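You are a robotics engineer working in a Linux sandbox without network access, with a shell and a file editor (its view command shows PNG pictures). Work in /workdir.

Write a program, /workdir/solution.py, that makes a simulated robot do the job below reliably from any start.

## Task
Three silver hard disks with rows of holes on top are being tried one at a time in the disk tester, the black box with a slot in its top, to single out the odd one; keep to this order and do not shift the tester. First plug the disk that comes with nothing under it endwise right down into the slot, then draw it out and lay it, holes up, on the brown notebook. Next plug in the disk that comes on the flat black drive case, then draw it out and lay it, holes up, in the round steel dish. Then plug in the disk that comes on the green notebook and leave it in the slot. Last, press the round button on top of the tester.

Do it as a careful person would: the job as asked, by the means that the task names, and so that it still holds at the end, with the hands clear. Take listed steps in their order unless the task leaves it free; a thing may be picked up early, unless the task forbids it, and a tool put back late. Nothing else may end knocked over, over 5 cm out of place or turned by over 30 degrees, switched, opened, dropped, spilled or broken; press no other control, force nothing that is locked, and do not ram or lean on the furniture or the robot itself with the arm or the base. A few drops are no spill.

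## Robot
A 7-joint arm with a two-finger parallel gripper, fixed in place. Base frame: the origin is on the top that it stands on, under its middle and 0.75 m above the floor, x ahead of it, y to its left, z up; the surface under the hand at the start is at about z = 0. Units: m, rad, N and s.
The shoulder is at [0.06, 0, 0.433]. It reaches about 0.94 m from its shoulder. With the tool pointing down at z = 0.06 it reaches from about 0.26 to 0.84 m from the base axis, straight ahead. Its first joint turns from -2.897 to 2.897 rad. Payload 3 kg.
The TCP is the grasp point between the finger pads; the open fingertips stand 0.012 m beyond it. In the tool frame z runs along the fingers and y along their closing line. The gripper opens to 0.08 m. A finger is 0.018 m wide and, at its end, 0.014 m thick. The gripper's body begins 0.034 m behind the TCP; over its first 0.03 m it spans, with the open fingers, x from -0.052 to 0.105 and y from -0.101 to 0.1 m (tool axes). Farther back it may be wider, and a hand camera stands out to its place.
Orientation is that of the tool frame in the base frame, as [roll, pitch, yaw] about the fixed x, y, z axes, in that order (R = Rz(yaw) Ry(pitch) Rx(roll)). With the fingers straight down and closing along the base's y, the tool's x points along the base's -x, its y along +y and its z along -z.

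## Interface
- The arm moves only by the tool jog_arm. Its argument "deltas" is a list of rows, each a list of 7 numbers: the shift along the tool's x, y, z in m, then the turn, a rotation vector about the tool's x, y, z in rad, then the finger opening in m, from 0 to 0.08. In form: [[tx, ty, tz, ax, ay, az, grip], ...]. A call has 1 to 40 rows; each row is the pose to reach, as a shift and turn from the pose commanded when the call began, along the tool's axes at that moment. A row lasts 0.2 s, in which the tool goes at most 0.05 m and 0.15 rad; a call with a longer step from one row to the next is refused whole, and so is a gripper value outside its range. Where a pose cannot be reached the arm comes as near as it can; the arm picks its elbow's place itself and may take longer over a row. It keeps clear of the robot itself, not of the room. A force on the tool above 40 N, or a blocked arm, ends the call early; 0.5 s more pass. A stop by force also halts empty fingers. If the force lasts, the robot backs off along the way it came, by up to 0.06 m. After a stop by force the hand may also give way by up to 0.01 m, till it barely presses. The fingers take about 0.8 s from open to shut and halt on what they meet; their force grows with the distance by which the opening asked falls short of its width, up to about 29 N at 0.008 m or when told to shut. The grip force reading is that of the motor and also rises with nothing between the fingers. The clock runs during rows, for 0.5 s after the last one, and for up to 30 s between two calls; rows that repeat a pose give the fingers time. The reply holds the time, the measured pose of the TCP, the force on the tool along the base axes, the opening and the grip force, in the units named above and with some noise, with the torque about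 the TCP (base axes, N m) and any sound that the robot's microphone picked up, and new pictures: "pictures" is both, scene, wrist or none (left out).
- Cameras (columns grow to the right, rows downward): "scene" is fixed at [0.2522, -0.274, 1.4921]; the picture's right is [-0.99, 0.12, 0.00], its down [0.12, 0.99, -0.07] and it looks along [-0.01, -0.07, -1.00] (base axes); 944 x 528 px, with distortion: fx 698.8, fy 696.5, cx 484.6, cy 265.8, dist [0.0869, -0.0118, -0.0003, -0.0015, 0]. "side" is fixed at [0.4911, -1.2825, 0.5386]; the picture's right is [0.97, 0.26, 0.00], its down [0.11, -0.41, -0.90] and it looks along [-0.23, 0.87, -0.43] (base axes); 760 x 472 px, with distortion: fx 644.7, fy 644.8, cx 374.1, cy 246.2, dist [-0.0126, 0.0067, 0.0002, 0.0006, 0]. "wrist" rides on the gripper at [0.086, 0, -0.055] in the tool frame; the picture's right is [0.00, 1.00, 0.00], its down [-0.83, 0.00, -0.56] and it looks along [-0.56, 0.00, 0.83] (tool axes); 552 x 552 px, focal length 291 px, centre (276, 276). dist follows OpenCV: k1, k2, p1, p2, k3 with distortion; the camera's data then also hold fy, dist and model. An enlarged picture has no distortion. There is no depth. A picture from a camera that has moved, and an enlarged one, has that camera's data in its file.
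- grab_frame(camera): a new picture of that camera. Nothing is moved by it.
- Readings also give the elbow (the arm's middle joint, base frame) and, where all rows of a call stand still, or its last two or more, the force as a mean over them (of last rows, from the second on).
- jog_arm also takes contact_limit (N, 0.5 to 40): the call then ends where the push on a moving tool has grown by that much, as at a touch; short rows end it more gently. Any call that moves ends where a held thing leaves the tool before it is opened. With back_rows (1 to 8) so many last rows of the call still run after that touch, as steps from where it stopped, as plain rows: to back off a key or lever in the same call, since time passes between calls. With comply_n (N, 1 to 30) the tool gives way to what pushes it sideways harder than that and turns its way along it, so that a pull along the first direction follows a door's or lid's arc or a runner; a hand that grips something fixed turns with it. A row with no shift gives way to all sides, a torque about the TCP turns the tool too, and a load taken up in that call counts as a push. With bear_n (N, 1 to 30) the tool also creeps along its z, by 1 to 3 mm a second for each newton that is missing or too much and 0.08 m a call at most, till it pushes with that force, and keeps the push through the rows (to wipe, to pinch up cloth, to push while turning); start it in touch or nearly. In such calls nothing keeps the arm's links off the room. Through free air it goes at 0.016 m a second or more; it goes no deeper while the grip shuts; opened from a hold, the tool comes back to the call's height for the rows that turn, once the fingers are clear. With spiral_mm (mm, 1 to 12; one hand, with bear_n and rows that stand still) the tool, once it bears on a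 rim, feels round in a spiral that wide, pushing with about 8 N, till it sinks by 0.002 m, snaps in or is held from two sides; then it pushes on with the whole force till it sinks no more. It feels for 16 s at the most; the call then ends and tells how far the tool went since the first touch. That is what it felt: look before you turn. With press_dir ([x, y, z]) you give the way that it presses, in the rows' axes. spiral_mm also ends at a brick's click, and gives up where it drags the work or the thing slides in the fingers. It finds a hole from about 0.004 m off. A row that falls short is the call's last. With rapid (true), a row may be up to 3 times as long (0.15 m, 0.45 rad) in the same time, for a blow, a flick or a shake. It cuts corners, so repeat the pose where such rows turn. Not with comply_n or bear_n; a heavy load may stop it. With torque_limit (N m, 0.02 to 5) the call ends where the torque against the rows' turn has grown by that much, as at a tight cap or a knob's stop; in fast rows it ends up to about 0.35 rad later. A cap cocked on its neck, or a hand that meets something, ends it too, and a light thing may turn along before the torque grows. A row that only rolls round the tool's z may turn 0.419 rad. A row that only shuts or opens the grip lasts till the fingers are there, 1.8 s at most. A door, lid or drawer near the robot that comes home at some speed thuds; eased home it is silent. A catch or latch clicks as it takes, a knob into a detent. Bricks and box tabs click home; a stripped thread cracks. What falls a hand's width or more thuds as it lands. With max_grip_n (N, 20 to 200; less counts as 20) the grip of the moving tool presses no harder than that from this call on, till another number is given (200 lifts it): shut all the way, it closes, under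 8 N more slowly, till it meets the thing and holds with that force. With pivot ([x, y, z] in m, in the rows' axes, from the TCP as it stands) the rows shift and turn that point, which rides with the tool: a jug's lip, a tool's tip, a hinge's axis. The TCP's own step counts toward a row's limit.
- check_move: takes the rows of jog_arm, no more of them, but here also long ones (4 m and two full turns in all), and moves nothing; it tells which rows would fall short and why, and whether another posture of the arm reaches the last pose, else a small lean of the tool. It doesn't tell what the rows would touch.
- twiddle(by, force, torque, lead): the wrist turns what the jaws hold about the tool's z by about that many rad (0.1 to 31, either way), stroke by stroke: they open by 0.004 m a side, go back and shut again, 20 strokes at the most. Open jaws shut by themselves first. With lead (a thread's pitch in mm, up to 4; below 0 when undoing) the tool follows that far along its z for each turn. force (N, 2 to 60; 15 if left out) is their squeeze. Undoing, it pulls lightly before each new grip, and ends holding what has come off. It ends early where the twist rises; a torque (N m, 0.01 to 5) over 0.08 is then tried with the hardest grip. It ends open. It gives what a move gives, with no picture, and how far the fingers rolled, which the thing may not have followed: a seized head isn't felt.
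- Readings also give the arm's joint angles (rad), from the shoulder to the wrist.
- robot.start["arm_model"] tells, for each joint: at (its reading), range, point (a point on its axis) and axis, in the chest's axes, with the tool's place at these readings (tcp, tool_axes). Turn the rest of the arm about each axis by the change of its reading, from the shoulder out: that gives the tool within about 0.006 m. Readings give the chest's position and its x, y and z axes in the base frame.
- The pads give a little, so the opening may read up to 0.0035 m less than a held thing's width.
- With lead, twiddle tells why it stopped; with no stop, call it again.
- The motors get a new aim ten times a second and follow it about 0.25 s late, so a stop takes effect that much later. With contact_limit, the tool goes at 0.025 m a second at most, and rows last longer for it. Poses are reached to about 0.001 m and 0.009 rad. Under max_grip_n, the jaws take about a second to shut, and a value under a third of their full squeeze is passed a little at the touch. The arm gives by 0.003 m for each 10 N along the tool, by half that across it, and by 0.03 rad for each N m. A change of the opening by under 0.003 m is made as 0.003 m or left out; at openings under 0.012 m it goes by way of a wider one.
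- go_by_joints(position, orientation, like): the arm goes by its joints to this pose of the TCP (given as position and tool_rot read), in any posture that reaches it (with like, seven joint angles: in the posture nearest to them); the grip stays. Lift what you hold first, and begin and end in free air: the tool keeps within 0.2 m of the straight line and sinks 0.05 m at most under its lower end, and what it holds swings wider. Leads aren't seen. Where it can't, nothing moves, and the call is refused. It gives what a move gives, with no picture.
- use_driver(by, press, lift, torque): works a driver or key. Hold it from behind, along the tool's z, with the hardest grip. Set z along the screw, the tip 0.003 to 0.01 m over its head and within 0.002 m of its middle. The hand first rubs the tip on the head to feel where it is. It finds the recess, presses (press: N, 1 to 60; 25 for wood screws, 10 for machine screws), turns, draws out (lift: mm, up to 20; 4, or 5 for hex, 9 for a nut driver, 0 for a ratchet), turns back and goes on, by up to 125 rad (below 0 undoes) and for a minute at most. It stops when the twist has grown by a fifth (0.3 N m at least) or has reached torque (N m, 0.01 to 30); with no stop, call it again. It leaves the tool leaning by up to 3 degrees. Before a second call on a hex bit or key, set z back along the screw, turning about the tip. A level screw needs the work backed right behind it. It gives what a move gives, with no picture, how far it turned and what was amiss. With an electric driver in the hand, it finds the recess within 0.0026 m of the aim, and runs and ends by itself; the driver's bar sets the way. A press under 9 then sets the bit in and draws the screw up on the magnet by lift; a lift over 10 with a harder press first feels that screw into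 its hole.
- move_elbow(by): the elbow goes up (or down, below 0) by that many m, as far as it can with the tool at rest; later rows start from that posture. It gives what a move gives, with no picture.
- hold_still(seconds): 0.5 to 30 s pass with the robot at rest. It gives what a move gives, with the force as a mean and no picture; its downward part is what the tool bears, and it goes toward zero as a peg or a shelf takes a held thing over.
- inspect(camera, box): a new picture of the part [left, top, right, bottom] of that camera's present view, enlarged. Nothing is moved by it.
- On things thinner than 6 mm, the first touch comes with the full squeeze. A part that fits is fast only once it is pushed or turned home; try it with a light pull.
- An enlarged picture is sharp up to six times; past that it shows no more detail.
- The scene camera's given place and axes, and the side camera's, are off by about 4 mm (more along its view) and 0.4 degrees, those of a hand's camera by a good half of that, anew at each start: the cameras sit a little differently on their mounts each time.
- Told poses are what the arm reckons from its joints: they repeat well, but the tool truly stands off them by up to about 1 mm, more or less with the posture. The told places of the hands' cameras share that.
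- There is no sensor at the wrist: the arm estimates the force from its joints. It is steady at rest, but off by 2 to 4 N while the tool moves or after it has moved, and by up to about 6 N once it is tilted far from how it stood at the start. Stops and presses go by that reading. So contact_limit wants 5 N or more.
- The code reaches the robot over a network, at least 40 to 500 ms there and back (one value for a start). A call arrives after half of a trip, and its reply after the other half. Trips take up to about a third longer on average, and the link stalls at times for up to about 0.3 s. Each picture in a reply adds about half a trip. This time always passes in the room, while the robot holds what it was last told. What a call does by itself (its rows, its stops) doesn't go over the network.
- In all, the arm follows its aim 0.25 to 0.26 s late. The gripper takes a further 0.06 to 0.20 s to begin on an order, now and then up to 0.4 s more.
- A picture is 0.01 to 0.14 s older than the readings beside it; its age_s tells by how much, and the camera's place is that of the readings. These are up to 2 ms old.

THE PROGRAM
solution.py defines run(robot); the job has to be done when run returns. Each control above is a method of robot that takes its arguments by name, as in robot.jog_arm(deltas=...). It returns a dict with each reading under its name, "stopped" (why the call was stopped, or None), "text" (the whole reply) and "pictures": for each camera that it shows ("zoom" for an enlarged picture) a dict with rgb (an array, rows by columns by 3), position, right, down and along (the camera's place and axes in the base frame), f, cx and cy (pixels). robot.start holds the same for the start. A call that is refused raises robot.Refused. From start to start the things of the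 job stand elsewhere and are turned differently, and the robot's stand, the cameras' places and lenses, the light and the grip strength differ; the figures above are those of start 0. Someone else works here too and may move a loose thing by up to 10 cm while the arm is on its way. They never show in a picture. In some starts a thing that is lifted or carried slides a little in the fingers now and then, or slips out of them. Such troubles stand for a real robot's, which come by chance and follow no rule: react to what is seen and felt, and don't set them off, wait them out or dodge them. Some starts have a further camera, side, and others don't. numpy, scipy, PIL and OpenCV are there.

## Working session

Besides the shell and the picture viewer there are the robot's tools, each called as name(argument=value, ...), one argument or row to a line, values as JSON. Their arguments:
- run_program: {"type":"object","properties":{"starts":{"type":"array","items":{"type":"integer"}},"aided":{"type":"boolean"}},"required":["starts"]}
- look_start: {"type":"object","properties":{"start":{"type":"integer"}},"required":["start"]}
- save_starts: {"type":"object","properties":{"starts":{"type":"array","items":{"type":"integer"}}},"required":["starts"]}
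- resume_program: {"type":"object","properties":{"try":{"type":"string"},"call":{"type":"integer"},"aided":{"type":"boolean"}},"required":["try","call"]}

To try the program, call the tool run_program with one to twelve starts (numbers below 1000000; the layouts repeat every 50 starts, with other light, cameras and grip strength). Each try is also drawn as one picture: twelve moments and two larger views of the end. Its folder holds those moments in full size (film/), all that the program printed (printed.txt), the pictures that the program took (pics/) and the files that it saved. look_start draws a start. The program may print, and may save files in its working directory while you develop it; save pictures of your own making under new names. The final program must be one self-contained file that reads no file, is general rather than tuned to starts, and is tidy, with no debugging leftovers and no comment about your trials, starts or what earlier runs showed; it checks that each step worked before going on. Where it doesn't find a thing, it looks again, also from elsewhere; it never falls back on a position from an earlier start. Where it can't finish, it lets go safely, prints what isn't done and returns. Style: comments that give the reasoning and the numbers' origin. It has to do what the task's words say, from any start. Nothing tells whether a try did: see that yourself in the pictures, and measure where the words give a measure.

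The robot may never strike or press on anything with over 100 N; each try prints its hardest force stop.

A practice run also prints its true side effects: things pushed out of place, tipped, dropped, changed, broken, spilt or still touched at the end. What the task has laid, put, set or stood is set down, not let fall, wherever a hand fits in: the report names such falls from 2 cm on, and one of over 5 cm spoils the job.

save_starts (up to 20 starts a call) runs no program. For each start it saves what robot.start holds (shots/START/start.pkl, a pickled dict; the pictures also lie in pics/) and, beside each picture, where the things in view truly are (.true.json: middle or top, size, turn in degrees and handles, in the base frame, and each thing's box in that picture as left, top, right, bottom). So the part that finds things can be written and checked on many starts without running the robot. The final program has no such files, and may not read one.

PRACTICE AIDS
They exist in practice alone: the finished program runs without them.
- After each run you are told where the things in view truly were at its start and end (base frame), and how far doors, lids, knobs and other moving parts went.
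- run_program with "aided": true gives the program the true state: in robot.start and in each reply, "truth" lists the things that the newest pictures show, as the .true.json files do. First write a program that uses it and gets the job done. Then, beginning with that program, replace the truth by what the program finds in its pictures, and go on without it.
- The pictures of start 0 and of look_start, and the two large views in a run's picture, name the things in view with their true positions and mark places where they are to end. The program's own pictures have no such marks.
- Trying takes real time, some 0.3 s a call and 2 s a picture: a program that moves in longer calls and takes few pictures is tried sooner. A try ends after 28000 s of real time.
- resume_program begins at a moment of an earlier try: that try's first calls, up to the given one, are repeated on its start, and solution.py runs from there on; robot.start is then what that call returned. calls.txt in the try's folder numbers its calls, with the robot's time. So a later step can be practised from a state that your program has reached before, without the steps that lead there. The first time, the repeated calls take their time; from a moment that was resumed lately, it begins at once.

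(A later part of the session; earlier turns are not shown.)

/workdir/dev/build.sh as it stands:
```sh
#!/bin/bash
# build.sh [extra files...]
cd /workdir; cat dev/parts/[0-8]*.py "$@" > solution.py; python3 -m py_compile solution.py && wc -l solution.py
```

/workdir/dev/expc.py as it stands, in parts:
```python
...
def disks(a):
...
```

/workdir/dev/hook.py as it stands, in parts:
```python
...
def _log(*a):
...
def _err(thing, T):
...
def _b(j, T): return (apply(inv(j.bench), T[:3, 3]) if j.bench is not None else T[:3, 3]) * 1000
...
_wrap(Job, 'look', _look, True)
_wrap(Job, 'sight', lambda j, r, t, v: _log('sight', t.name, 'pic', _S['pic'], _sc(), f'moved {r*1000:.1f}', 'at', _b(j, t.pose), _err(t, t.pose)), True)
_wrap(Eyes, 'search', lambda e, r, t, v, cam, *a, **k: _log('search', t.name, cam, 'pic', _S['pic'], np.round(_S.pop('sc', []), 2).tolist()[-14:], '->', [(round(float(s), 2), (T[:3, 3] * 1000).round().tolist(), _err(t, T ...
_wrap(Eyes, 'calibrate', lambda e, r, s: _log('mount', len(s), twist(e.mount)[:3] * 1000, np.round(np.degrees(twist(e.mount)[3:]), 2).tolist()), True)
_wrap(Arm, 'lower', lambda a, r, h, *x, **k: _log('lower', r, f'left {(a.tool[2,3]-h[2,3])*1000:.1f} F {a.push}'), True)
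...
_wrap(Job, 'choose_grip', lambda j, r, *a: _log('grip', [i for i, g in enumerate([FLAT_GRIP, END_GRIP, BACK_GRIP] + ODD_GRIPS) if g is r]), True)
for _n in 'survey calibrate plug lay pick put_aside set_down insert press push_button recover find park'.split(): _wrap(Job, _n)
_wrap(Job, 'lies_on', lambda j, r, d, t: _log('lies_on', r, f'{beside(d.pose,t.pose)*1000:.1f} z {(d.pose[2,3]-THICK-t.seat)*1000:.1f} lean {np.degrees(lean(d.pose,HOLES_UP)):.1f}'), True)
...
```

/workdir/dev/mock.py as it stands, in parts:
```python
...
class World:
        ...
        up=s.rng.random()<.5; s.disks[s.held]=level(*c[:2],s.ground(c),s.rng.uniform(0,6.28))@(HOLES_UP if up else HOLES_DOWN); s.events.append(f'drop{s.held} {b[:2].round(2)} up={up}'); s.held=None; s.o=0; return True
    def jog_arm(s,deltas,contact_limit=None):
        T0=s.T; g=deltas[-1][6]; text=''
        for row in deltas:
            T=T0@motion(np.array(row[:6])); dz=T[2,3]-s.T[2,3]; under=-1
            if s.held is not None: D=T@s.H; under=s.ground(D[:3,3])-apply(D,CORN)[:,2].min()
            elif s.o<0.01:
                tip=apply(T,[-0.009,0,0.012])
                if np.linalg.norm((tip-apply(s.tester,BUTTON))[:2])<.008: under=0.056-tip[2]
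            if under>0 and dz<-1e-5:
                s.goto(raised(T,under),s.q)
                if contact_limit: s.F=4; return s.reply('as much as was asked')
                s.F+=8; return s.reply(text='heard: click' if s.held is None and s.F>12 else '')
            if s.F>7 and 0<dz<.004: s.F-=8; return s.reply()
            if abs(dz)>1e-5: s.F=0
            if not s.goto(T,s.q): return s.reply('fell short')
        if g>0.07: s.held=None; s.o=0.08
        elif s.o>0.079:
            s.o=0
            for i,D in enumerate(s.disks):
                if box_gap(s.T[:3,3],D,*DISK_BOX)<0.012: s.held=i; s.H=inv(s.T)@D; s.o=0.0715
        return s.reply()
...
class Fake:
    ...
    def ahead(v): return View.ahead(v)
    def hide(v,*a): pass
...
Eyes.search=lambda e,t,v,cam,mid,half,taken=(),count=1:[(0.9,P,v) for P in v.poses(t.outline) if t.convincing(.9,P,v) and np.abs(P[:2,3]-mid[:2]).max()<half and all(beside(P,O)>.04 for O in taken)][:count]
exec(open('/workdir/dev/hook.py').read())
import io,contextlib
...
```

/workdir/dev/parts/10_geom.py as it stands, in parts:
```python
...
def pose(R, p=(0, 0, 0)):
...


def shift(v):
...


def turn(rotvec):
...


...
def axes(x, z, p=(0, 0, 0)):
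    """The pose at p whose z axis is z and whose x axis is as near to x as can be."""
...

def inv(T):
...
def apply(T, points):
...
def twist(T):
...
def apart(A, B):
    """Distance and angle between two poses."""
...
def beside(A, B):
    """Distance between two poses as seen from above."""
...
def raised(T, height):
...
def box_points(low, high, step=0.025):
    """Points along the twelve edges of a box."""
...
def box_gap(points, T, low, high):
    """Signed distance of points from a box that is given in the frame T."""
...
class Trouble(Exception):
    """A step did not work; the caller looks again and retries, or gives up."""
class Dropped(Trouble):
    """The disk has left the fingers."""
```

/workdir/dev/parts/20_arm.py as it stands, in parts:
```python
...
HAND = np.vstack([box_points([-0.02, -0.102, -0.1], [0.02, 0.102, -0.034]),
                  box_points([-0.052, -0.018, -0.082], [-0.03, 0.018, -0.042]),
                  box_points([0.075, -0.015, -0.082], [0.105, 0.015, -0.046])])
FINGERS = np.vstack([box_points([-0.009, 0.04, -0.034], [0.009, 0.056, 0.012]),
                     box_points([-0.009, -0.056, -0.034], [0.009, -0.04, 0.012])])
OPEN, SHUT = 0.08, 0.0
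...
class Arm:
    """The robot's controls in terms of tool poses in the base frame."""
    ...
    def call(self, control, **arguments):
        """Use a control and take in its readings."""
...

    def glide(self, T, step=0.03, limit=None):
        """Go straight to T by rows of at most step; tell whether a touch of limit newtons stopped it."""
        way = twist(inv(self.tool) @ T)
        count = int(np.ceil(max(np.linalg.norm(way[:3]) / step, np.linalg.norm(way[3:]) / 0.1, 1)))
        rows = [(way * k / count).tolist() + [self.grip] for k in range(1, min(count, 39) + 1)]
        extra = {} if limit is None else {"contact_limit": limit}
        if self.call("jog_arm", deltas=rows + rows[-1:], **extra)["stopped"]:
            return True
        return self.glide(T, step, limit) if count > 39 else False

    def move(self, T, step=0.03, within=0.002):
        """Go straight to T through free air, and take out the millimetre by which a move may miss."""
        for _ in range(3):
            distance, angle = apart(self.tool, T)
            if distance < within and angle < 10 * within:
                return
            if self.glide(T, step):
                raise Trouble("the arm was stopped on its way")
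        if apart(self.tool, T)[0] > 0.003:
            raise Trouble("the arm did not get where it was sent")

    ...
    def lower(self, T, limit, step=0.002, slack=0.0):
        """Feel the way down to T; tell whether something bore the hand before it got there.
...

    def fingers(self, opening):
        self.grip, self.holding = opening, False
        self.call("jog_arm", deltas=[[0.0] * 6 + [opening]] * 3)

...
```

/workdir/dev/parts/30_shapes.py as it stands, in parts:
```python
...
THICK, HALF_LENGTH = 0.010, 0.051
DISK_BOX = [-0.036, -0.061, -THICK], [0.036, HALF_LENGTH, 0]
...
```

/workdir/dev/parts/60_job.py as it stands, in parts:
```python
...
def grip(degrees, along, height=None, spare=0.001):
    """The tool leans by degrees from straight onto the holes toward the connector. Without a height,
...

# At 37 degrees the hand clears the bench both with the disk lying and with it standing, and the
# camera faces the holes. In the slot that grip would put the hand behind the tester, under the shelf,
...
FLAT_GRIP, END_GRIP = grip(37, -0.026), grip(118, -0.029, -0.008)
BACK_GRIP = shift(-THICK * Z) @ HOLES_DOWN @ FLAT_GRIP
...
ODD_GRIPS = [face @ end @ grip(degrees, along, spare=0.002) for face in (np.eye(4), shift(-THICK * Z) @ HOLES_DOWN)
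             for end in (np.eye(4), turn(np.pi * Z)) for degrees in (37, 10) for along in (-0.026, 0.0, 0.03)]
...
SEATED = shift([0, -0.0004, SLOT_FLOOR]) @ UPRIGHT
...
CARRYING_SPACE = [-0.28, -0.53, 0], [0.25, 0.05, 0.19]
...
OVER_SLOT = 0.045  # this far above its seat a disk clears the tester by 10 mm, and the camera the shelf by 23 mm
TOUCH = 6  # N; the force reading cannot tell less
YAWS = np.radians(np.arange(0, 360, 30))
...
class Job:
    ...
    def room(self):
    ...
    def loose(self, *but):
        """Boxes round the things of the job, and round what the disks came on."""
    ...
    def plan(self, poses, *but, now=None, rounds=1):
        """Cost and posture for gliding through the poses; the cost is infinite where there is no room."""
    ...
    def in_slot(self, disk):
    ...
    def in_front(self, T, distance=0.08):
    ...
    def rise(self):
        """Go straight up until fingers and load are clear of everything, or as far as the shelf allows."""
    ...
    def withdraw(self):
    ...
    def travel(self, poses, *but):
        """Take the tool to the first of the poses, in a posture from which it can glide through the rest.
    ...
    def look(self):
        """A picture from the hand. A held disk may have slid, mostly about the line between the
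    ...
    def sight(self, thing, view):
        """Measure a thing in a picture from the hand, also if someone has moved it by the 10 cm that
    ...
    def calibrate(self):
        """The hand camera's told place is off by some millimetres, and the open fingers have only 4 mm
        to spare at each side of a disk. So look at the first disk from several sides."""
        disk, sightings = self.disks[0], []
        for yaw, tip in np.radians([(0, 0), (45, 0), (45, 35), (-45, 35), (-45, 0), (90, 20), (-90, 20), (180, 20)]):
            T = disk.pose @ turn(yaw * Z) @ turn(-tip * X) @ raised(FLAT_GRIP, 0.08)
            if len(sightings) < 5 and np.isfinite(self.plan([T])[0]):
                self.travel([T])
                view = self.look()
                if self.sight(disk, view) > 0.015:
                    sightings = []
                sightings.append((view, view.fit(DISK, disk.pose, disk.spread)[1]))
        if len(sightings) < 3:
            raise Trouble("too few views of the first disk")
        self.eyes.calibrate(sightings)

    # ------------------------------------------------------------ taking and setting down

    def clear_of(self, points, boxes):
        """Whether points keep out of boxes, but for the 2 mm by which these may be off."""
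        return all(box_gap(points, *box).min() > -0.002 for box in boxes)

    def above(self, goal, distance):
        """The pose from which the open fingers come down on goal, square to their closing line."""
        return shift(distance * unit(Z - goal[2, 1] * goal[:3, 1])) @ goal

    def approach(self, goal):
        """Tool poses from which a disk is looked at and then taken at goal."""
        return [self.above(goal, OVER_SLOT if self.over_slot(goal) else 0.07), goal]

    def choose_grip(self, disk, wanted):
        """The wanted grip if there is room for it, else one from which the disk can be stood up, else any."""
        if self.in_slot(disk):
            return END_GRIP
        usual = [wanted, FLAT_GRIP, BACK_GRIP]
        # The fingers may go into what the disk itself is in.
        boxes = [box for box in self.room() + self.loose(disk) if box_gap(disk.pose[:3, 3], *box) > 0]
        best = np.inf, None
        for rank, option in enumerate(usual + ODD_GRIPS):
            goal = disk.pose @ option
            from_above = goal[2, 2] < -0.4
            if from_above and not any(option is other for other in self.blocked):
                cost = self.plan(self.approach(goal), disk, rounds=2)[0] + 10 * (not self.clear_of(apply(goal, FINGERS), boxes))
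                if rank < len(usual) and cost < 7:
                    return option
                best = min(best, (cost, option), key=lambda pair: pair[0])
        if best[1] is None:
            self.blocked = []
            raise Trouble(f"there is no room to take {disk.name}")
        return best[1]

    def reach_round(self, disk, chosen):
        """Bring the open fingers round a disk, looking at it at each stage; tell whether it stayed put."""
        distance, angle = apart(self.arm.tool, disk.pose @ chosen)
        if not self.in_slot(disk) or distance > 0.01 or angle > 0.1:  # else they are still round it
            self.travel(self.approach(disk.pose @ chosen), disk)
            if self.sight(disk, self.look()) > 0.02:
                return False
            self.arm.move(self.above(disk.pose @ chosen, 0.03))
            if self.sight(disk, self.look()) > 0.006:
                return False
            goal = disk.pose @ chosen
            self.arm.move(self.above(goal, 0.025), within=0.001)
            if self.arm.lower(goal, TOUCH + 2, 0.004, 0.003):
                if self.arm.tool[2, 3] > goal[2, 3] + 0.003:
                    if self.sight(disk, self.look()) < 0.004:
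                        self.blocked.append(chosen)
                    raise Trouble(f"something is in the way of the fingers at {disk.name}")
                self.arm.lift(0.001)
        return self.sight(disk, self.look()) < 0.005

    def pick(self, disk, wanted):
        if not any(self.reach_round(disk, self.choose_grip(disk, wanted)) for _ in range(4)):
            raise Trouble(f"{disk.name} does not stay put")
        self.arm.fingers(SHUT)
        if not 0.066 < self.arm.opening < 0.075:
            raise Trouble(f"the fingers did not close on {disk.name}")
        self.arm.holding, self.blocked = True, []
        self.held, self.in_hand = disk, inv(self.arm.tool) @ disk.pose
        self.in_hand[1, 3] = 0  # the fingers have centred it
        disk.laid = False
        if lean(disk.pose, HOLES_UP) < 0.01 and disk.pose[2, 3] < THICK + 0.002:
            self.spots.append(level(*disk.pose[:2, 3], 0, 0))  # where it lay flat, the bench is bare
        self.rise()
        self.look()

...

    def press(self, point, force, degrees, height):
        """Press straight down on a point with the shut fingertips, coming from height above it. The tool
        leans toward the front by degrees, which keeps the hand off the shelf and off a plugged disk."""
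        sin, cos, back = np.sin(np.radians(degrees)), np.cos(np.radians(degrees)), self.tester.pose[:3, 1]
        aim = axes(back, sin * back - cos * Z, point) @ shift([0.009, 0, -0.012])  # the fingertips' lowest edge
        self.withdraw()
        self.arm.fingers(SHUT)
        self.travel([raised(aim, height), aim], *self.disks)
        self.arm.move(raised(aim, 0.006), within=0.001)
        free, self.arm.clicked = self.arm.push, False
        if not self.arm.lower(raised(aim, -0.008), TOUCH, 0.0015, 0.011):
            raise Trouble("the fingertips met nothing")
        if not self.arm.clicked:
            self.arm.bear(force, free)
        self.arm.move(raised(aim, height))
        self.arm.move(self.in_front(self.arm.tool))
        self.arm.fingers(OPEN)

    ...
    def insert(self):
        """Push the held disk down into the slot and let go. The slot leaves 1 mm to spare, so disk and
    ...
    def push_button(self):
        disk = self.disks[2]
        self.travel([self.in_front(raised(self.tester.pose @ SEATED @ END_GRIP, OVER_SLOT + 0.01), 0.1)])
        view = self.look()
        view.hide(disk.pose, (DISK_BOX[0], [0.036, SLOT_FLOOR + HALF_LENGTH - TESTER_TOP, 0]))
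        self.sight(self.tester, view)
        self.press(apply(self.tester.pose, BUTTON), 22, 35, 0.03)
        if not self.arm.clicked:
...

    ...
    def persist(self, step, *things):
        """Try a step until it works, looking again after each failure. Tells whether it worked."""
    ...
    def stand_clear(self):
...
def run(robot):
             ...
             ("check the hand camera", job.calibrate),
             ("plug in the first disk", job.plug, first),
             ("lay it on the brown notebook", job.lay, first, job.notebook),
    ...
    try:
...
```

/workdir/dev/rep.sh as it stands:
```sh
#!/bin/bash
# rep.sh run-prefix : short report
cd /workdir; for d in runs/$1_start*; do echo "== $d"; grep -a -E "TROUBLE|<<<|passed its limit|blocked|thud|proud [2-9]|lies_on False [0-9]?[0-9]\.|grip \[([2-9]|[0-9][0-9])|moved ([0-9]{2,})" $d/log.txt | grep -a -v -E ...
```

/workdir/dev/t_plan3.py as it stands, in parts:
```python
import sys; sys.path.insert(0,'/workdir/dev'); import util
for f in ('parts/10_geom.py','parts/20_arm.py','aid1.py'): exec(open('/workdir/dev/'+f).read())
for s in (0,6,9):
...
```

run_program(
  starts=[4,2,5,6,7,8],
  aided=true,
)

```text
start 4: the program ran to its end; ended at 420 s after 306 calls; force stops 0; side effects: none; picture: runs/022_start4/film.png
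truly, at the start (base frame, m): spare disk middle [0.279, -0.216, 0.005], turned 45.0 degrees; disk tester bay top [0.693, 0.057, 0.02], turned -45.0 degrees; brown notebook middle [0.29, -0.02, 0.004], turned 108.0 degrees; spare disk middle [0.386, -0.322, 0.021], turned 45.0 degrees; steel parts dish middle [0.815, -0.192, 0.021], turned 43.0 degrees; spare disk middle [0.506, -0.442, 0.012], turned 45.0 degrees; test button middle [0.695, 0.009, 0.055], slid to -0.0 (shut 0.0, open 0.002); external drive middle [0.389, -0.318, 0.008], turned -45.0 degrees; green notebook cover middle [0.503, -0.46, 0.007], turned to -0.0 degrees (shut 0.0, open 180.0); green notebook middle [0.502, -0.459, 0.003], turned -45.0 degrees; laptop battery middle [0.58, -0.268, 0.009], turned -40.0 degrees; brown notebook cover middle [0.29, -0.019, 0.008], turned to -0.0 degrees (shut 0.0, open 180.0)
truly, at the end (base frame, m): spare disk middle [0.292, -0.02, 0.013], turned -162.0 degrees; disk tester bay top [0.693, 0.057, 0.02], turned -45.0 degrees; brown notebook middle [0.29, -0.02, 0.004], turned 108.0 degrees; spare disk middle [0.811, -0.193, 0.029], turned 2.0 degrees; steel parts dish middle [0.813, -0.192, 0.021], turned 44.0 degrees; spare disk middle [0.685, -0.069, 0.005], turned 176.0 degrees; test button middle [0.695, 0.009, 0.055], slid to -0.0 (shut 0.0, open 0.002); disk tester middle [0.686, 0.05, 0.028], turned -45.0 degrees; disk tester cord middle [0.619, 0.16, 0.031]; sponge middle [0.82, 0.128, 0.339]; black power adapter middle [0.542, 0.189, 0.039], turned -45.0 degrees; paint brush middle [0.721, 0.227, 0.331], turned 41.0 degrees; power strip middle [0.539, 0.185, 0.021], turned -45.0 degrees; power strip switch middle [0.603, 0.25, 0.045], turned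 to -12.0 degrees (shut -12.0, open 12.0); usb stick middle [0.587, 0.29, 0.328], turned 15.0 degrees; laptop battery middle [0.58, -0.268, 0.009], turned -40.0 degrees
truly, parts that move: test button slides from 0 (shut) to 2 (open) mm: -0 at the start, -0 to -0 on the way, -0 at the end; green notebook cover turns from 0 (shut) to 180 (open) degrees: -0 at the start, -0 to -0 on the way, -0 at the end; brown notebook cover turns from 0 (shut) to 180 (open) degrees: -0 at the start, -0 to -0 on the way, -0 at the end; power strip switch turns from -12 (shut) to 12 (open) degrees: -12 at the start, -12 to -12 on the way, -12 at the end; top blue drawer tower drawer slides from 0 (shut) to 304 (open) mm: 0 at the start, 0 to 0 on the way, 0 at the end
Trouble: the disk slipped out of the fingers.
Trouble: the disk slipped out of the fingers.
Trouble: the disk slipped out of the fingers.
Trouble: there is no room to take the third disk.
Trouble: there is no room to take the third disk.
Trouble: there is no room to take the third disk.
Trouble: there is no room to take the third disk.
Trouble: there is no room to take the third disk.
Trouble: there is no room to take the third disk.
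Trouble: there is no room to take the third disk.
Trouble: there is no room to take the third disk.
Not done: plug in the third disk; see that the first disk is still on the notebook; see that the second disk is still in the dish; press the button.

start 2: the program ran to its end; ended at 428 s after 318 calls; force stops 0; side effects: none; picture: runs/022_start2/film.png
truly, at the start (base frame, m): spare disk middle [0.279, -0.216, 0.005], turned 45.0 degrees; disk tester bay top [0.693, 0.057, 0.02], turned -45.0 degrees; brown notebook middle [0.377, -0.067, 0.004], turned -54.0 degrees; spare disk middle [0.386, -0.322, 0.021], turned 45.0 degrees; steel parts dish middle [0.763, -0.153, 0.021], turned 95.0 degrees; spare disk middle [0.506, -0.442, 0.012], turned 45.0 degrees; test button middle [0.695, 0.009, 0.055], slid to -0.0 (shut 0.0, open 0.002); usb stick middle [0.587, 0.29, 0.328], turned 15.0 degrees; paint brush middle [0.721, 0.227, 0.331], turned 41.0 degrees; black power adapter middle [0.542, 0.189, 0.039], turned -45.0 degrees; speaker volume knob middle [0.448, 0.307, 0.222], turned to 0.0 degrees (shut 0.0, open 270.0); disk tester cord middle [0.619, 0.16, 0.031]; sponge middle [0.82, 0.128, 0.339]; usb stick middle [0.672, 0.318, 0.328], turned 55.0 degrees; disk tester middle [0.686, 0.05, 0.028], turned -45.0 degrees; power strip middle [0.539, 0.185, 0.021], turned -45.0 degrees
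truly, at the end (base frame, m): spare disk middle [0.379, -0.066, 0.013], turned -144.0 degrees; disk tester bay top [0.693, 0.057, 0.02], turned -45.0 degrees; brown notebook middle [0.377, -0.067, 0.004], turned -54.0 degrees; spare disk middle [0.762, -0.151, 0.027], turned -60.0 degrees; steel parts dish middle [0.763, -0.154, 0.021], turned 95.0 degrees; spare disk middle [0.694, 0.057, 0.076], turned -132.0 degrees; test button middle [0.695, 0.009, 0.055], slid to -0.0 (shut 0.0, open 0.002); disk tester middle [0.686, 0.05, 0.028], turned -45.0 degrees; disk tester cord middle [0.619, 0.16, 0.031]; laptop battery middle [0.58, -0.268, 0.009], turned -40.0 degrees; black power adapter middle [0.542, 0.189, 0.039], turned -45.0 degrees; power strip middle [0.539, 0.185, 0.021], turned -45.0 degrees; brown notebook cover middle [0.377, -0.067, 0.008], turned to -0.0 degrees (shut 0.0, open 180.0); power strip switch middle [0.603, 0.25, 0.045], turned to -12.0 degrees (shut -12.0, open 12.0); small white plug middle [0.435, 0.18, 0.004], turned 109.0 degrees; sponge middle [0.82, 0.128, 0.339]
truly, parts that move: test button slides from 0 (shut) to 2 (open) mm: -0 at the start, -0 to 1.2 on the way, -0 at the end; speaker volume knob turns from 0 (shut) to 270 (open) degrees: 0 at the start, 0 to 0 on the way, 0 at the end; brown notebook cover turns from 0 (shut) to 180 (open) degrees: -0 at the start, -0 to -0 on the way, -0 at the end; green notebook cover turns from 0 (shut) to 180 (open) degrees: -0 at the start, -0 to -0 on the way, -0 at the end; power strip switch turns from -12 (shut) to 12 (open) degrees: -12 at the start, -12 to -12 on the way, -12 at the end
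The job is done.

start 5: the program ran to its end; ended at 412 s after 326 calls; force stops 0; side effects: none; picture: runs/022_start5/film.png
truly, at the start (base frame, m): spare disk middle [0.279, -0.216, 0.005], turned 45.0 degrees; disk tester bay top [0.693, 0.057, 0.02], turned -45.0 degrees; brown notebook middle [0.415, -0.034, 0.004], turned -140.0 degrees; spare disk middle [0.386, -0.322, 0.021], turned 45.0 degrees; steel parts dish middle [0.858, -0.089, 0.021], turned -107.0 degrees; spare disk middle [0.506, -0.442, 0.012], turned 45.0 degrees; test button middle [0.695, 0.009, 0.055], slid to -0.0 (shut 0.0, open 0.002); external drive middle [0.389, -0.318, 0.008], turned -45.0 degrees; laptop battery middle [0.58, -0.268, 0.009], turned -40.0 degrees; brown notebook cover middle [0.415, -0.035, 0.008], turned to -0.0 degrees (shut 0.0, open 180.0); green notebook cover middle [0.503, -0.46, 0.007], turned to -0.0 degrees (shut 0.0, open 180.0); green notebook middle [0.502, -0.459, 0.003], turned -45.0 degrees; disk tester middle [0.686, 0.05, 0.028], turned -45.0 degrees
truly, at the end (base frame, m): spare disk middle [0.417, -0.037, 0.013], turned 130.0 degrees; disk tester bay top [0.693, 0.057, 0.02], turned -45.0 degrees; brown notebook middle [0.415, -0.035, 0.004], turned -140.0 degrees; spare disk middle [0.856, -0.089, 0.028], turned 0.0 degrees; steel parts dish middle [0.859, -0.089, 0.021], turned -107.0 degrees; spare disk middle [0.695, 0.057, 0.076], turned -132.0 degrees; test button middle [0.695, 0.01, 0.055], slid to -0.0 (shut 0.0, open 0.002); disk tester middle [0.686, 0.05, 0.028], turned -45.0 degrees; disk tester cord middle [0.619, 0.16, 0.031]; brown notebook cover middle [0.414, -0.035, 0.008], turned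 to -0.0 degrees (shut 0.0, open 180.0); laptop battery middle [0.58, -0.268, 0.009], turned -40.0 degrees; black power adapter middle [0.542, 0.189, 0.039], turned -45.0 degrees; power strip middle [0.539, 0.185, 0.021], turned -45.0 degrees; power strip switch middle [0.603, 0.25, 0.045], turned to -12.0 degrees (shut -12.0, open 12.0); small white plug middle [0.435, 0.18, 0.004], turned 109.0 degrees; black micro plug middle [0.472, 0.241, 0.004], turned -137.0 degrees
truly, parts that move: test button slides from 0 (shut) to 2 (open) mm: -0 at the start, -0 to 0.9 on the way, -0 at the end; brown notebook cover turns from 0 (shut) to 180 (open) degrees: -0 at the start, -0 to -0 on the way, -0 at the end; green notebook cover turns from 0 (shut) to 180 (open) degrees: -0 at the start, -0 to -0 on the way, -0 at the end; speaker volume knob turns from 0 (shut) to 270 (open) degrees: 0 at the start, 0 to 0 on the way, 0 at the end; power strip switch turns from -12 (shut) to 12 (open) degrees: -12 at the start, -12 to -12 on the way, -12 at the end; bottom left parts cabinet drawer slides from 0 (shut) to 125 (open) mm: 0 at the start, 0 to 0 on the way, 0 at the end; top blue drawer tower drawer slides from 0 (shut) to 304 (open) mm: 0 at the start, 0 to 0 on the way, 0 at the end; third left parts cabinet drawer slides from 0 (shut) to 125 (open) mm: 0 at the start, 0 to 0 on the way, 0 at the end
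The job is done.

start 6: the program ran to its end; ended at 424 s after 318 calls; force stops 0; side effects: none; picture: runs/022_start6/film.png
truly, at the start (base frame, m): spare disk middle [0.35, 0.045, 0.005], turned 90.0 degrees; disk tester bay top [0.45, 0.53, 0.02], turned 0.0 degrees; brown notebook middle [0.265, 0.232, 0.004], turned -62.0 degrees; spare disk middle [0.5, 0.045, 0.021], turned 90.0 degrees; steel parts dish middle [0.64, 0.375, 0.021], turned 171.0 degrees; spare disk middle [0.67, 0.045, 0.012], turned 90.0 degrees; test button middle [0.485, 0.498, 0.055], slid to -0.0 (shut 0.0, open 0.002); laptop battery middle [0.6, 0.22, 0.009], turned 5.0 degrees; external drive middle [0.5, 0.05, 0.008], turned 0.0 degrees; brown notebook cover middle [0.265, 0.232, 0.008], turned to -0.0 degrees (shut 0.0, open 180.0); green notebook cover middle [0.68, 0.03, 0.007], turned to -0.0 degrees (shut 0.0, open 180.0); green notebook middle [0.68, 0.03, 0.003], turned 0.0 degrees; disk tester middle [0.45, 0.52, 0.028], turned 0.0 degrees
truly, at the end (base frame, m): spare disk middle [0.268, 0.234, 0.013], turned -152.0 degrees; disk tester bay top [0.45, 0.53, 0.02], turned 0.0 degrees; brown notebook middle [0.265, 0.232, 0.004], turned -62.0 degrees; spare disk middle [0.638, 0.375, 0.028], turned 0.0 degrees; steel parts dish middle [0.64, 0.375, 0.021], turned 170.0 degrees; spare disk middle [0.451, 0.53, 0.076], turned -87.0 degrees; test button middle [0.485, 0.498, 0.055], slid to -0.0 (shut 0.0, open 0.002); disk tester middle [0.45, 0.52, 0.028], turned 0.0 degrees; disk tester cord middle [0.325, 0.551, 0.031]; laptop battery middle [0.6, 0.22, 0.009], turned 5.0 degrees; black power adapter middle [0.25, 0.517, 0.039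], turned 0.0 degrees; power strip middle [0.25, 0.512, 0.021], turned 0.0 degrees; brown notebook cover middle [0.265, 0.231, 0.008], turned to -0.0 degrees (shut 0.0, open 180.0); power strip switch middle [0.25, 0.604, 0.045], turned to -12.0 degrees (shut -12.0, open 12.0); small white plug middle [0.181, 0.434, 0.004], turned 154.0 degrees; black micro plug middle [0.164, 0.504, 0.004], turned -92.0 degrees
truly, parts that move: test button slides from 0 (shut) to 2 (open) mm: -0 at the start, -0 to 1.1 on the way, -0 at the end; brown notebook cover turns from 0 (shut) to 180 (open) degrees: -0 at the start, -0 to -0 on the way, -0 at the end; green notebook cover turns from 0 (shut) to 180 (open) degrees: -0 at the start, -0 to -0 on the way, -0 at the end; speaker volume knob turns from 0 (shut) to 270 (open) degrees: 0 at the start, 0 to 0 on the way, 0 at the end; power strip switch turns from -12 (shut) to 12 (open) degrees: -12 at the start, -12 to -12 on the way, -12 at the end
The job is done.

start 7: the program ran to its end; ended at 470 s after 314 calls; force stops 0; side effects: none; picture: runs/022_start7/film.png
truly, at the start (base frame, m): spare disk middle [0.35, 0.045, 0.005], turned 90.0 degrees; disk tester bay top [0.45, 0.53, 0.02], turned 0.0 degrees; brown notebook middle [0.216, 0.19, 0.004], turned -34.0 degrees; spare disk middle [0.5, 0.045, 0.021], turned 90.0 degrees; steel parts dish middle [0.691, 0.512, 0.021], turned -138.0 degrees; spare disk middle [0.67, 0.045, 0.012], turned 90.0 degrees; test button middle [0.485, 0.498, 0.055], slid to -0.0 (shut 0.0, open 0.002); laptop battery middle [0.6, 0.22, 0.009], turned 5.0 degrees; external drive middle [0.5, 0.05, 0.008], turned 0.0 degrees; green notebook cover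 middle [0.68, 0.03, 0.007], turned to -0.0 degrees (shut 0.0, open 180.0); green notebook middle [0.68, 0.03, 0.003], turned 0.0 degrees; disk tester middle [0.45, 0.52, 0.028], turned 0.0 degrees; brown notebook cover middle [0.216, 0.19, 0.008], turned to -0.0 degrees (shut 0.0, open 180.0)
truly, at the end (base frame, m): spare disk middle [0.217, 0.192, 0.013], turned -124.0 degrees; disk tester bay top [0.45, 0.531, 0.02], turned 0.0 degrees; brown notebook middle [0.216, 0.19, 0.004], turned -34.0 degrees; spare disk middle [0.69, 0.511, 0.026], turned 60.0 degrees; steel parts dish middle [0.692, 0.512, 0.021], turned -137.0 degrees; spare disk middle [0.451, 0.532, 0.076], turned -87.0 degrees; test button middle [0.485, 0.498, 0.055], slid to -0.0 (shut 0.0, open 0.002); disk tester middle [0.45, 0.52, 0.028], turned 0.0 degrees; disk tester cord middle [0.325, 0.551, 0.031]; laptop battery middle [0.6, 0.22, 0.009], turned 5.0 degrees; black power adapter middle [0.25, 0.517, 0.039], turned 0.0 degrees; power strip middle [0.25, 0.512, 0.021], turned 0.0 degrees; power strip switch middle [0.25, 0.604, 0.045], turned to -12.0 degrees (shut -12.0, open 12.0); small white plug middle [0.181, 0.434, 0.004], turned 154.0 degrees; sponge middle [0.49, 0.67, 0.339]; black micro plug middle [0.164, 0.504, 0.004], turned -92.0 degrees
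truly, parts that move: test button slides from 0 (shut) to 2 (open) mm: -0 at the start, -0 to 1.1 on the way, -0 at the end; green notebook cover turns from 0 (shut) to 180 (open) degrees: -0 at the start, -0 to -0 on the way, -0 at the end; brown notebook cover turns from 0 (shut) to 180 (open) degrees: -0 at the start, -0 to -0 on the way, -0 at the end; power strip switch turns from -12 (shut) to 12 (open) degrees: -12 at the start, -12 to -12 on the way, -12 at the end; bottom left parts cabinet drawer slides from 0 (shut) to 125 (open) mm: 0 at the start, 0 to 0 on the way, 0 at the end; top blue drawer tower drawer slides from 0 (shut) to 304 (open) mm: 0 at the start, 0 to 0 on the way, 0 at the end; third left parts cabinet drawer slides from 0 (shut) to 125 (open) mm: 0 at the start, 0 to 0 on the way, 0 at the end
The job is done.

start 8: the program ran to its end; ended at 412 s after 309 calls; force stops 0; side effects: none; picture: runs/022_start8/film.png
truly, at the start (base frame, m): spare disk middle [0.279, -0.216, 0.005], turned 45.0 degrees; disk tester bay top [0.693, 0.057, 0.02], turned -45.0 degrees; brown notebook middle [0.358, -0.025, 0.004], turned 20.0 degrees; spare disk middle [0.385, -0.322, 0.021], turned 45.0 degrees; steel parts dish middle [0.818, -0.078, 0.021], turned -118.0 degrees; spare disk middle [0.506, -0.442, 0.012], turned 45.0 degrees; test button middle [0.695, 0.009, 0.055], slid to -0.0 (shut 0.0, open 0.002); disk tester middle [0.686, 0.05, 0.028], turned -45.0 degrees; brown notebook cover middle [0.358, -0.025, 0.008], turned to -0.0 degrees (shut 0.0, open 180.0); laptop battery middle [0.58, -0.268, 0.009], turned -40.0 degrees; disk tester cord middle [0.619, 0.16, 0.031]; black power adapter middle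 [0.542, 0.189, 0.039], turned -45.0 degrees; sponge middle [0.82, 0.127, 0.339]; power strip middle [0.539, 0.185, 0.021], turned -45.0 degrees; paint brush middle [0.721, 0.226, 0.331], turned 41.0 degrees; usb stick middle [0.587, 0.29, 0.328], turned 15.0 degrees
truly, at the end (base frame, m): spare disk middle [0.359, -0.028, 0.013], turned 110.0 degrees; disk tester bay top [0.693, 0.057, 0.02], turned -45.0 degrees; brown notebook middle [0.358, -0.026, 0.004], turned 20.0 degrees; spare disk middle [0.816, -0.082, 0.026], turned 58.0 degrees; steel parts dish middle [0.818, -0.078, 0.021], turned -120.0 degrees; spare disk middle [0.695, 0.056, 0.076], turned -132.0 degrees; test button middle [0.695, 0.009, 0.055], slid to -0.0 (shut 0.0, open 0.002); disk tester middle [0.686, 0.049, 0.028], turned -45.0 degrees; disk tester cord middle [0.619, 0.16, 0.031]; laptop battery middle [0.58, -0.268, 0.009], turned -40.0 degrees; black power adapter middle [0.542, 0.189, 0.039], turned -45.0 degrees; power strip middle [0.539, 0.185, 0.021], turned -45.0 degrees; brown notebook cover middle [0.358, -0.026, 0.008], turned to -0.0 degrees (shut 0.0, open 180.0); power strip switch middle [0.604, 0.25, 0.045], turned to -12.0 degrees (shut -12.0, open 12.0); small white plug middle [0.435, 0.18, 0.004], turned 109.0 degrees; black micro plug middle [0.472, 0.241, 0.004], turned -137.0 degrees
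truly, parts that move: test button slides from 0 (shut) to 2 (open) mm: -0 at the start, -0 to 1 on the way, -0 at the end; brown notebook cover turns from 0 (shut) to 180 (open) degrees: -0 at the start, -0 to -0 on the way, -0 at the end; green notebook cover turns from 0 (shut) to 180 (open) degrees: -0 at the start, -0 to -0 on the way, -0 at the end; power strip switch turns from -12 (shut) to 12 (open) degrees: -12 at the start, -12 to -12 on the way, -12 at the end; speaker volume knob turns from 0 (shut) to 270 (open) degrees: 0 at the start, 0 to 0 on the way, 0 at the end
The job is done.
```

```bash
cd /workdir; dev/rep.sh 022
```

```text
== runs/022_start2
== runs/022_start4
[ 38 45] TROUBLE in travel : the disk slipped out of the fingers pic 19 scores []
[ 41 48] sight first pic 20 moved 72.3 at [-107.5 -492. 12.9] err [-0.2 -0.6 0.9] tilt 0.0/0
[ 50 59] TROUBLE in pick : the disk slipped out of the fingers pic 23 scores []
[ 53 62] sight first pic 24 moved 45.2 at [-107. -493. 12.3] err [-0.6 -1.6 0.3] tilt 0.0/0
[ 92 115] sight the tester pic 35 0.86 moved 12.4 at [ -5.9 -10.6 0.3] err [-0.4 -1.4 -1.7]
[155 198] sight second pic 51 0.94 moved 11.9 at [ 40.6 -491.5 28.2] err [-1. -1.4 0.2] tilt 0.0/0
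[239 311] sight the dish pic 73 0.88 moved 12.4 at [ 256.3 -102.8 0.2] err [-0.2 -2. -1.8]
[257 335] sight third pic 78 0.95 moved 12.4 at [ 210.4 -492.3 18.7] err [-0.6 -1. -0.3] tilt 0.0/0
[295 391] TROUBLE in travel : the disk slipped out of the fingers pic 87 scores []
[298 395] sight third pic 88 moved 222.5 at [ 73.6 -110.4 2. ] err [-0.8 -2.7 0. ] tilt 180.0/180
[298 395] TROUBLE in choose_grip : there is no room to take third pic 88 scores []
[299 399] TROUBLE in choose_grip : there is no room to take third pic 88 scores []
[300 402] TROUBLE in choose_grip : there is no room to take third pic 88 scores []
[301 405] TROUBLE in choose_grip : there is no room to take third pic 88 scores []
[302 408] TROUBLE in choose_grip : there is no room to take third pic 88 scores []
[303 411] TROUBLE in choose_grip : there is no room to take third pic 88 scores []
[304 414] TROUBLE in choose_grip : there is no room to take third pic 88 scores []
[305 417] TROUBLE in choose_grip : there is no room to take third pic 88 scores []
== runs/022_start5
[ 22 18] sight first pic 17 0.96 moved 16.1 at [-112.2 -490. 12. ] err [ 0.2 -1.3 -0. ] tilt 0.0/0
[ 78 96] sight the tester pic 32 0.87 moved 15.6 at [-11.9 -10.1 0. ] err [-0.8 -1.1 -2. ]
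[128 159] sight the brown notebook pic 44 0.97 moved 17.2 at [-144.3 -271.6 1.7] err [-1.1 -2.2 -0.3]
[140 173] sight second pic 48 0.96 moved 16.3 at [ 36.9 -490.1 27.6] err [-1.1 -0.5 -0.4] tilt 0.0/0
[229 286] sight the dish pic 70 0.85 moved 17.4 at [208.3 3.2 0.1] err [-0.2 -0.8 -1.9]
[247 308] sight third pic 75 0.97 moved 17.0 at [ 206.9 -490.7 17.9] err [-0.9 -0.7 -1.1] tilt 0.0/0
== runs/022_start6
== runs/022_start7
== runs/022_start8
```

```bash
cd /workdir; python3 - <<'EOF'
import sys; sys.path.insert(0,'dev'); from sub import sub
sub('20_arm.py',[
(('''    def glide(''','''    def move('''),'''    def glide(self, T, step=0.03, limit=None, **extra):
        """Go straight to T by rows of at most step; tell whether a touch of limit newtons stopped it."""
        way = twist(inv(self.tool) @ T)
        count = int(np.ceil(max(np.linalg.norm(way[:3]) / step, np.linalg.norm(way[3:]) / 0.1, 1)))
        rows = [(way * k / count).tolist() + [self.grip] for k in range(1, min(count, 39) + 1)]
        if limit is not None:
            extra["contact_limit"] = limit
        if self.call("jog_arm", deltas=rows + rows[-1:], **extra)["stopped"]:
            return True
        return self.glide(T, step, **extra) if count > 39 else False

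'''),
('''    def fingers(''','''    def wipe(self, way, force):
        """From a touch, go along way while pressing down with force."""
        self.glide(shift(way) @ self.tool, 0.005, bear_n=force, press_dir=(-self.tool[2, :3]).tolist())

    def fingers('''),
])
sub('60_job.py',[
('''        self.eyes.calibrate(sightings)
''','''        self.eyes.calibrate(sightings)

    def view_tester(self):
        """A picture of the tester from the front, with the hand well clear of it."""
        self.travel([self.in_front(raised(self.tester.pose @ SEATED @ END_GRIP, OVER_SLOT + 0.01), 0.1)])
        return self.look()

    def register(self):
        """All that a fixed camera showed is off together, by up to 2 cm, which is as much as the hand
        has to spare under the shelf. A close look at the tester takes that error out."""
        self.sight(self.tester, self.view_tester())
        if beside(self.tester.pose, self.bench) < 0.03:  # else someone has moved it
            correction, self.bench = self.tester.pose @ inv(self.bench), self.tester.pose
            correction[2, 3] = 0
            self.spots = [correction @ spot for spot in self.spots]
            self.supports = [(correction @ T, low, high) for T, low, high in self.supports]
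            for thing in (self.notebook, self.dish, *self.disks[1:]):
                thing.pose = correction @ thing.pose
'''),
('''        disk = self.disks[2]
        self.travel([self.in_front(raised(self.tester.pose @ SEATED @ END_GRIP, OVER_SLOT + 0.01), 0.1)])
        view = self.look()
        view.hide(disk.pose''','''        view = self.view_tester()
        view.hide(self.disks[2].pose'''),
('''             ("plug in the first''','''             ("measure the tester's place", job.register),
             ("plug in the first'''),
(('''    def choose_grip(''','''    def reach_round('''),'''    def around(self, disk):
        """Boxes round everything but a disk and what it lies in."""
        return [box for box in self.room() + self.loose(disk) if box_gap(disk.pose[:3, 3], *box) > 0]

    def choose_grip(self, disk, wanted):
        """The wanted grip if there is room for it, else one from which the disk can be stood up, else
        any, else None."""
        if self.in_slot(disk):
            return END_GRIP
        usual, best = [wanted, FLAT_GRIP, BACK_GRIP], (7, None)
        for rank, option in enumerate(usual + ODD_GRIPS):
            goal = disk.pose @ option
            fingers = apply(goal, FINGERS)
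            if (goal[2, 2] < -0.4 and fingers[:, 2].min() > -0.002 and self.clear_of(fingers, self.around(disk))
                    and not any(option is other for other in self.blocked)):
                cost = self.plan(self.approach(goal), disk, rounds=2)[0]
                if rank < len(usual) and cost < 7:
                    return option
                best = min(best, (cost, option), key=lambda pair: pair[0])
        return best[1]

    def drag(self, disk):
        """The hand is 20 cm wide, so a disk that has fallen close to something may allow no grip.
        Then it is slid to where there is more room, with the shut fingertips pressed on its top."""
        boxes = self.around(disk)
        body = apply(raised(disk.pose, 0.004), box_points(*DISK_BOX))
        hands = np.array([apply(disk.pose @ option, np.vstack([HAND, FINGERS])) for option in [FLAT_GRIP, BACK_GRIP] + ODD_GRIPS
                          if (disk.pose @ option)[2, 2] < -0.4])

        def gap(points):
            return np.min([box_gap(points, *box).min(-1) for box in boxes], axis=0)

        def worth(way):
            swept = gap(body + np.linspace(0.1, 1, 10)[:, None, None] * way).min()
            outside = box_gap(disk.pose[:3, 3] + way, self.bench, *CARRYING_SPACE).clip(0)
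            return (min(gap(hands + way).max(), 0.02) + 5 * min(swept - min(gap(body), 0.004), 0)
                    - 0.1 * np.linalg.norm(way) - 0.5 * outside)

        if not len(hands):
            raise Trouble(f"there is no way to take {disk.name}")
        ways = sorted((length * turn(yaw * Z)[:3, 0] for length in (0.03, 0.06, 0.09, 0.12) for yaw in YAWS), key=worth)
        top = apply(disk.pose, [0, 0, 0 if disk.pose[2, 2] > 0 else -THICK])
        touches = [fingertips(top, turn(yaw * Z)[:3, 0], degrees) for yaw in YAWS for degrees in (0, 30, 45)]
        for way in ways[:-4:-1]:
            paths = [[raised(T, 0.05), T, shift(way) @ T] for T in touches]
            costs = [self.plan(path, disk)[0] + 0.3 * (k % 3) for k, path in enumerate(paths)]
            if np.isfinite(min(costs)):
                break
        else:
            raise Trouble(f"there is no room to reach {disk.name}")
        path = paths[np.argmin(costs)]
        self.touch(path, disk)
        self.arm.wipe(way, 8)
        disk.pose, disk.lost, self.blocked = shift(way) @ disk.pose, True, []
        self.rise()
        self.arm.fingers(OPEN)
        self.sight(disk, self.look())

'''),
('''        if not any(self.reach_round(disk, self.choose_grip(disk, wanted)) for _ in range(4)):
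            raise Trouble(f"{disk.name} does not stay put")
''','''        for _ in range(5):
            chosen = self.choose_grip(disk, wanted)
            if chosen is None:
                self.drag(disk)
            elif self.reach_round(disk, chosen):
                break
        else:
            raise Trouble(f"{disk.name} cannot be taken")
'''),
(('''    def press(''','''        if not self.arm.clicked:
            self.arm.bear'''),'''    def touch(self, path, *but):
        """Shut the fingers and bring their tips from the path's first pose down on something at its second.
        Gives the force reading in free air."""
        self.withdraw()
        self.arm.fingers(SHUT)
        self.travel(path, *but)
        self.arm.move(raised(path[1], 0.006), within=0.001)
        free, self.arm.clicked = self.arm.push, False
        if not self.arm.lower(raised(path[1], -0.008), TOUCH, 0.0015, 0.011):
            raise Trouble("the fingertips met nothing")
        return free

    def press(self, point, force, degrees, height):
        """Press straight down on a point of the tester, coming from height above it. The tool leans
        toward the front by degrees, which keeps the hand off the shelf and off a plugged disk."""
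        aim = fingertips(point, self.tester.pose[:3, 1], degrees)
        free = self.touch([raised(aim, height), aim], *self.disks)
'''),
('''# At 37 degrees''','''def fingertips(point, ahead, degrees):
    """The tool pose that puts the lowest edge of the shut fingertips on a point, pointing down and by degrees ahead."""
    sin, cos = np.sin(np.radians(degrees)), np.cos(np.radians(degrees))
    return axes(ahead, sin * ahead - cos * Z, point) @ shift([0.009 if degrees else 0, 0, -0.012])


# At 37 degrees'''),
])
s=open('dev/hook.py').read()
s=s.replace("survey calibrate plug","survey calibrate register drag plug")
s=s.replace("_err(t, t.pose)), True)\n_wrap(Eyes, 'search'","_err(t, t.pose)), True)\n_wrap(Arm, 'wipe', lambda a, r, w, f: _log('wipe', w * 1000, a.push), True)\n_wrap(Eyes, 'search'")
open('dev/hook.py','w').write(s)
open('dev/stress.py','w').write('''

# ======== stress test: let the disk go at random moments
_R = np.random.default_rng(int(time.time())); _S['fuse'] = None
_call2 = Arm.call
def _c2(self, control, **k):
    if not self.holding: _S['fuse'] = None
    elif control in ('jog_arm', 'go_by_joints'):
        if _S['fuse'] is None:
            end = apart(inv(_S['job'].in_hand), END_GRIP)[1] < 0.5
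            _S['fuse'] = int(_R.integers(1, 11 if end else 9)) if _R.random() < (P_END if end else P_FLAT) else 999
        _S['fuse'] -= 1
        if _S['fuse'] == 0:
            if control == 'jog_arm': k['deltas'] = k['deltas'][:1 + int(_R.integers(len(k['deltas'])))]
            _call2(self, control, **k); self.holding = False
            _call2(self, 'jog_arm', deltas=[[0.0] * 6 + [0.076]] * 2); _call2(self, 'jog_arm', deltas=[[0.0] * 6 + [0.076]] * 2)
            _log('INJECT at', _b(_S['job'], self.tool), control)
            raise Dropped('injected')
    return _call2(self, control, **k)
Arm.call = _c2
P_END, P_FLAT = 0.6, 0.25
def run(robot):
    job = Job(robot); d = job.disks[0]
    steps = [(job.survey,), (job.calibrate,), (job.register,)] + [(job.plug, d), (job.lay, d, job.notebook), (job.plug, d), (job.lay, d, job.dish)]
    for n, s in enumerate(steps):
        if not job.persist(*s): print('FAILED at step', n); break
    job.stand_clear()
''')
EOF
sed -i 's/    def jog_arm(s,deltas,contact_limit=None):/    def jog_arm(s,deltas,contact_limit=None,**k):/' dev/mock.py; OMP_NUM_THREADS=1 python3 dev/mock.py plain 0 1;  dev/build.sh dev/hook.py dev/stress.py
```

```text
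0 {} [] calls 242 gap 9 34s The job is done. 
1505 solution.py
```

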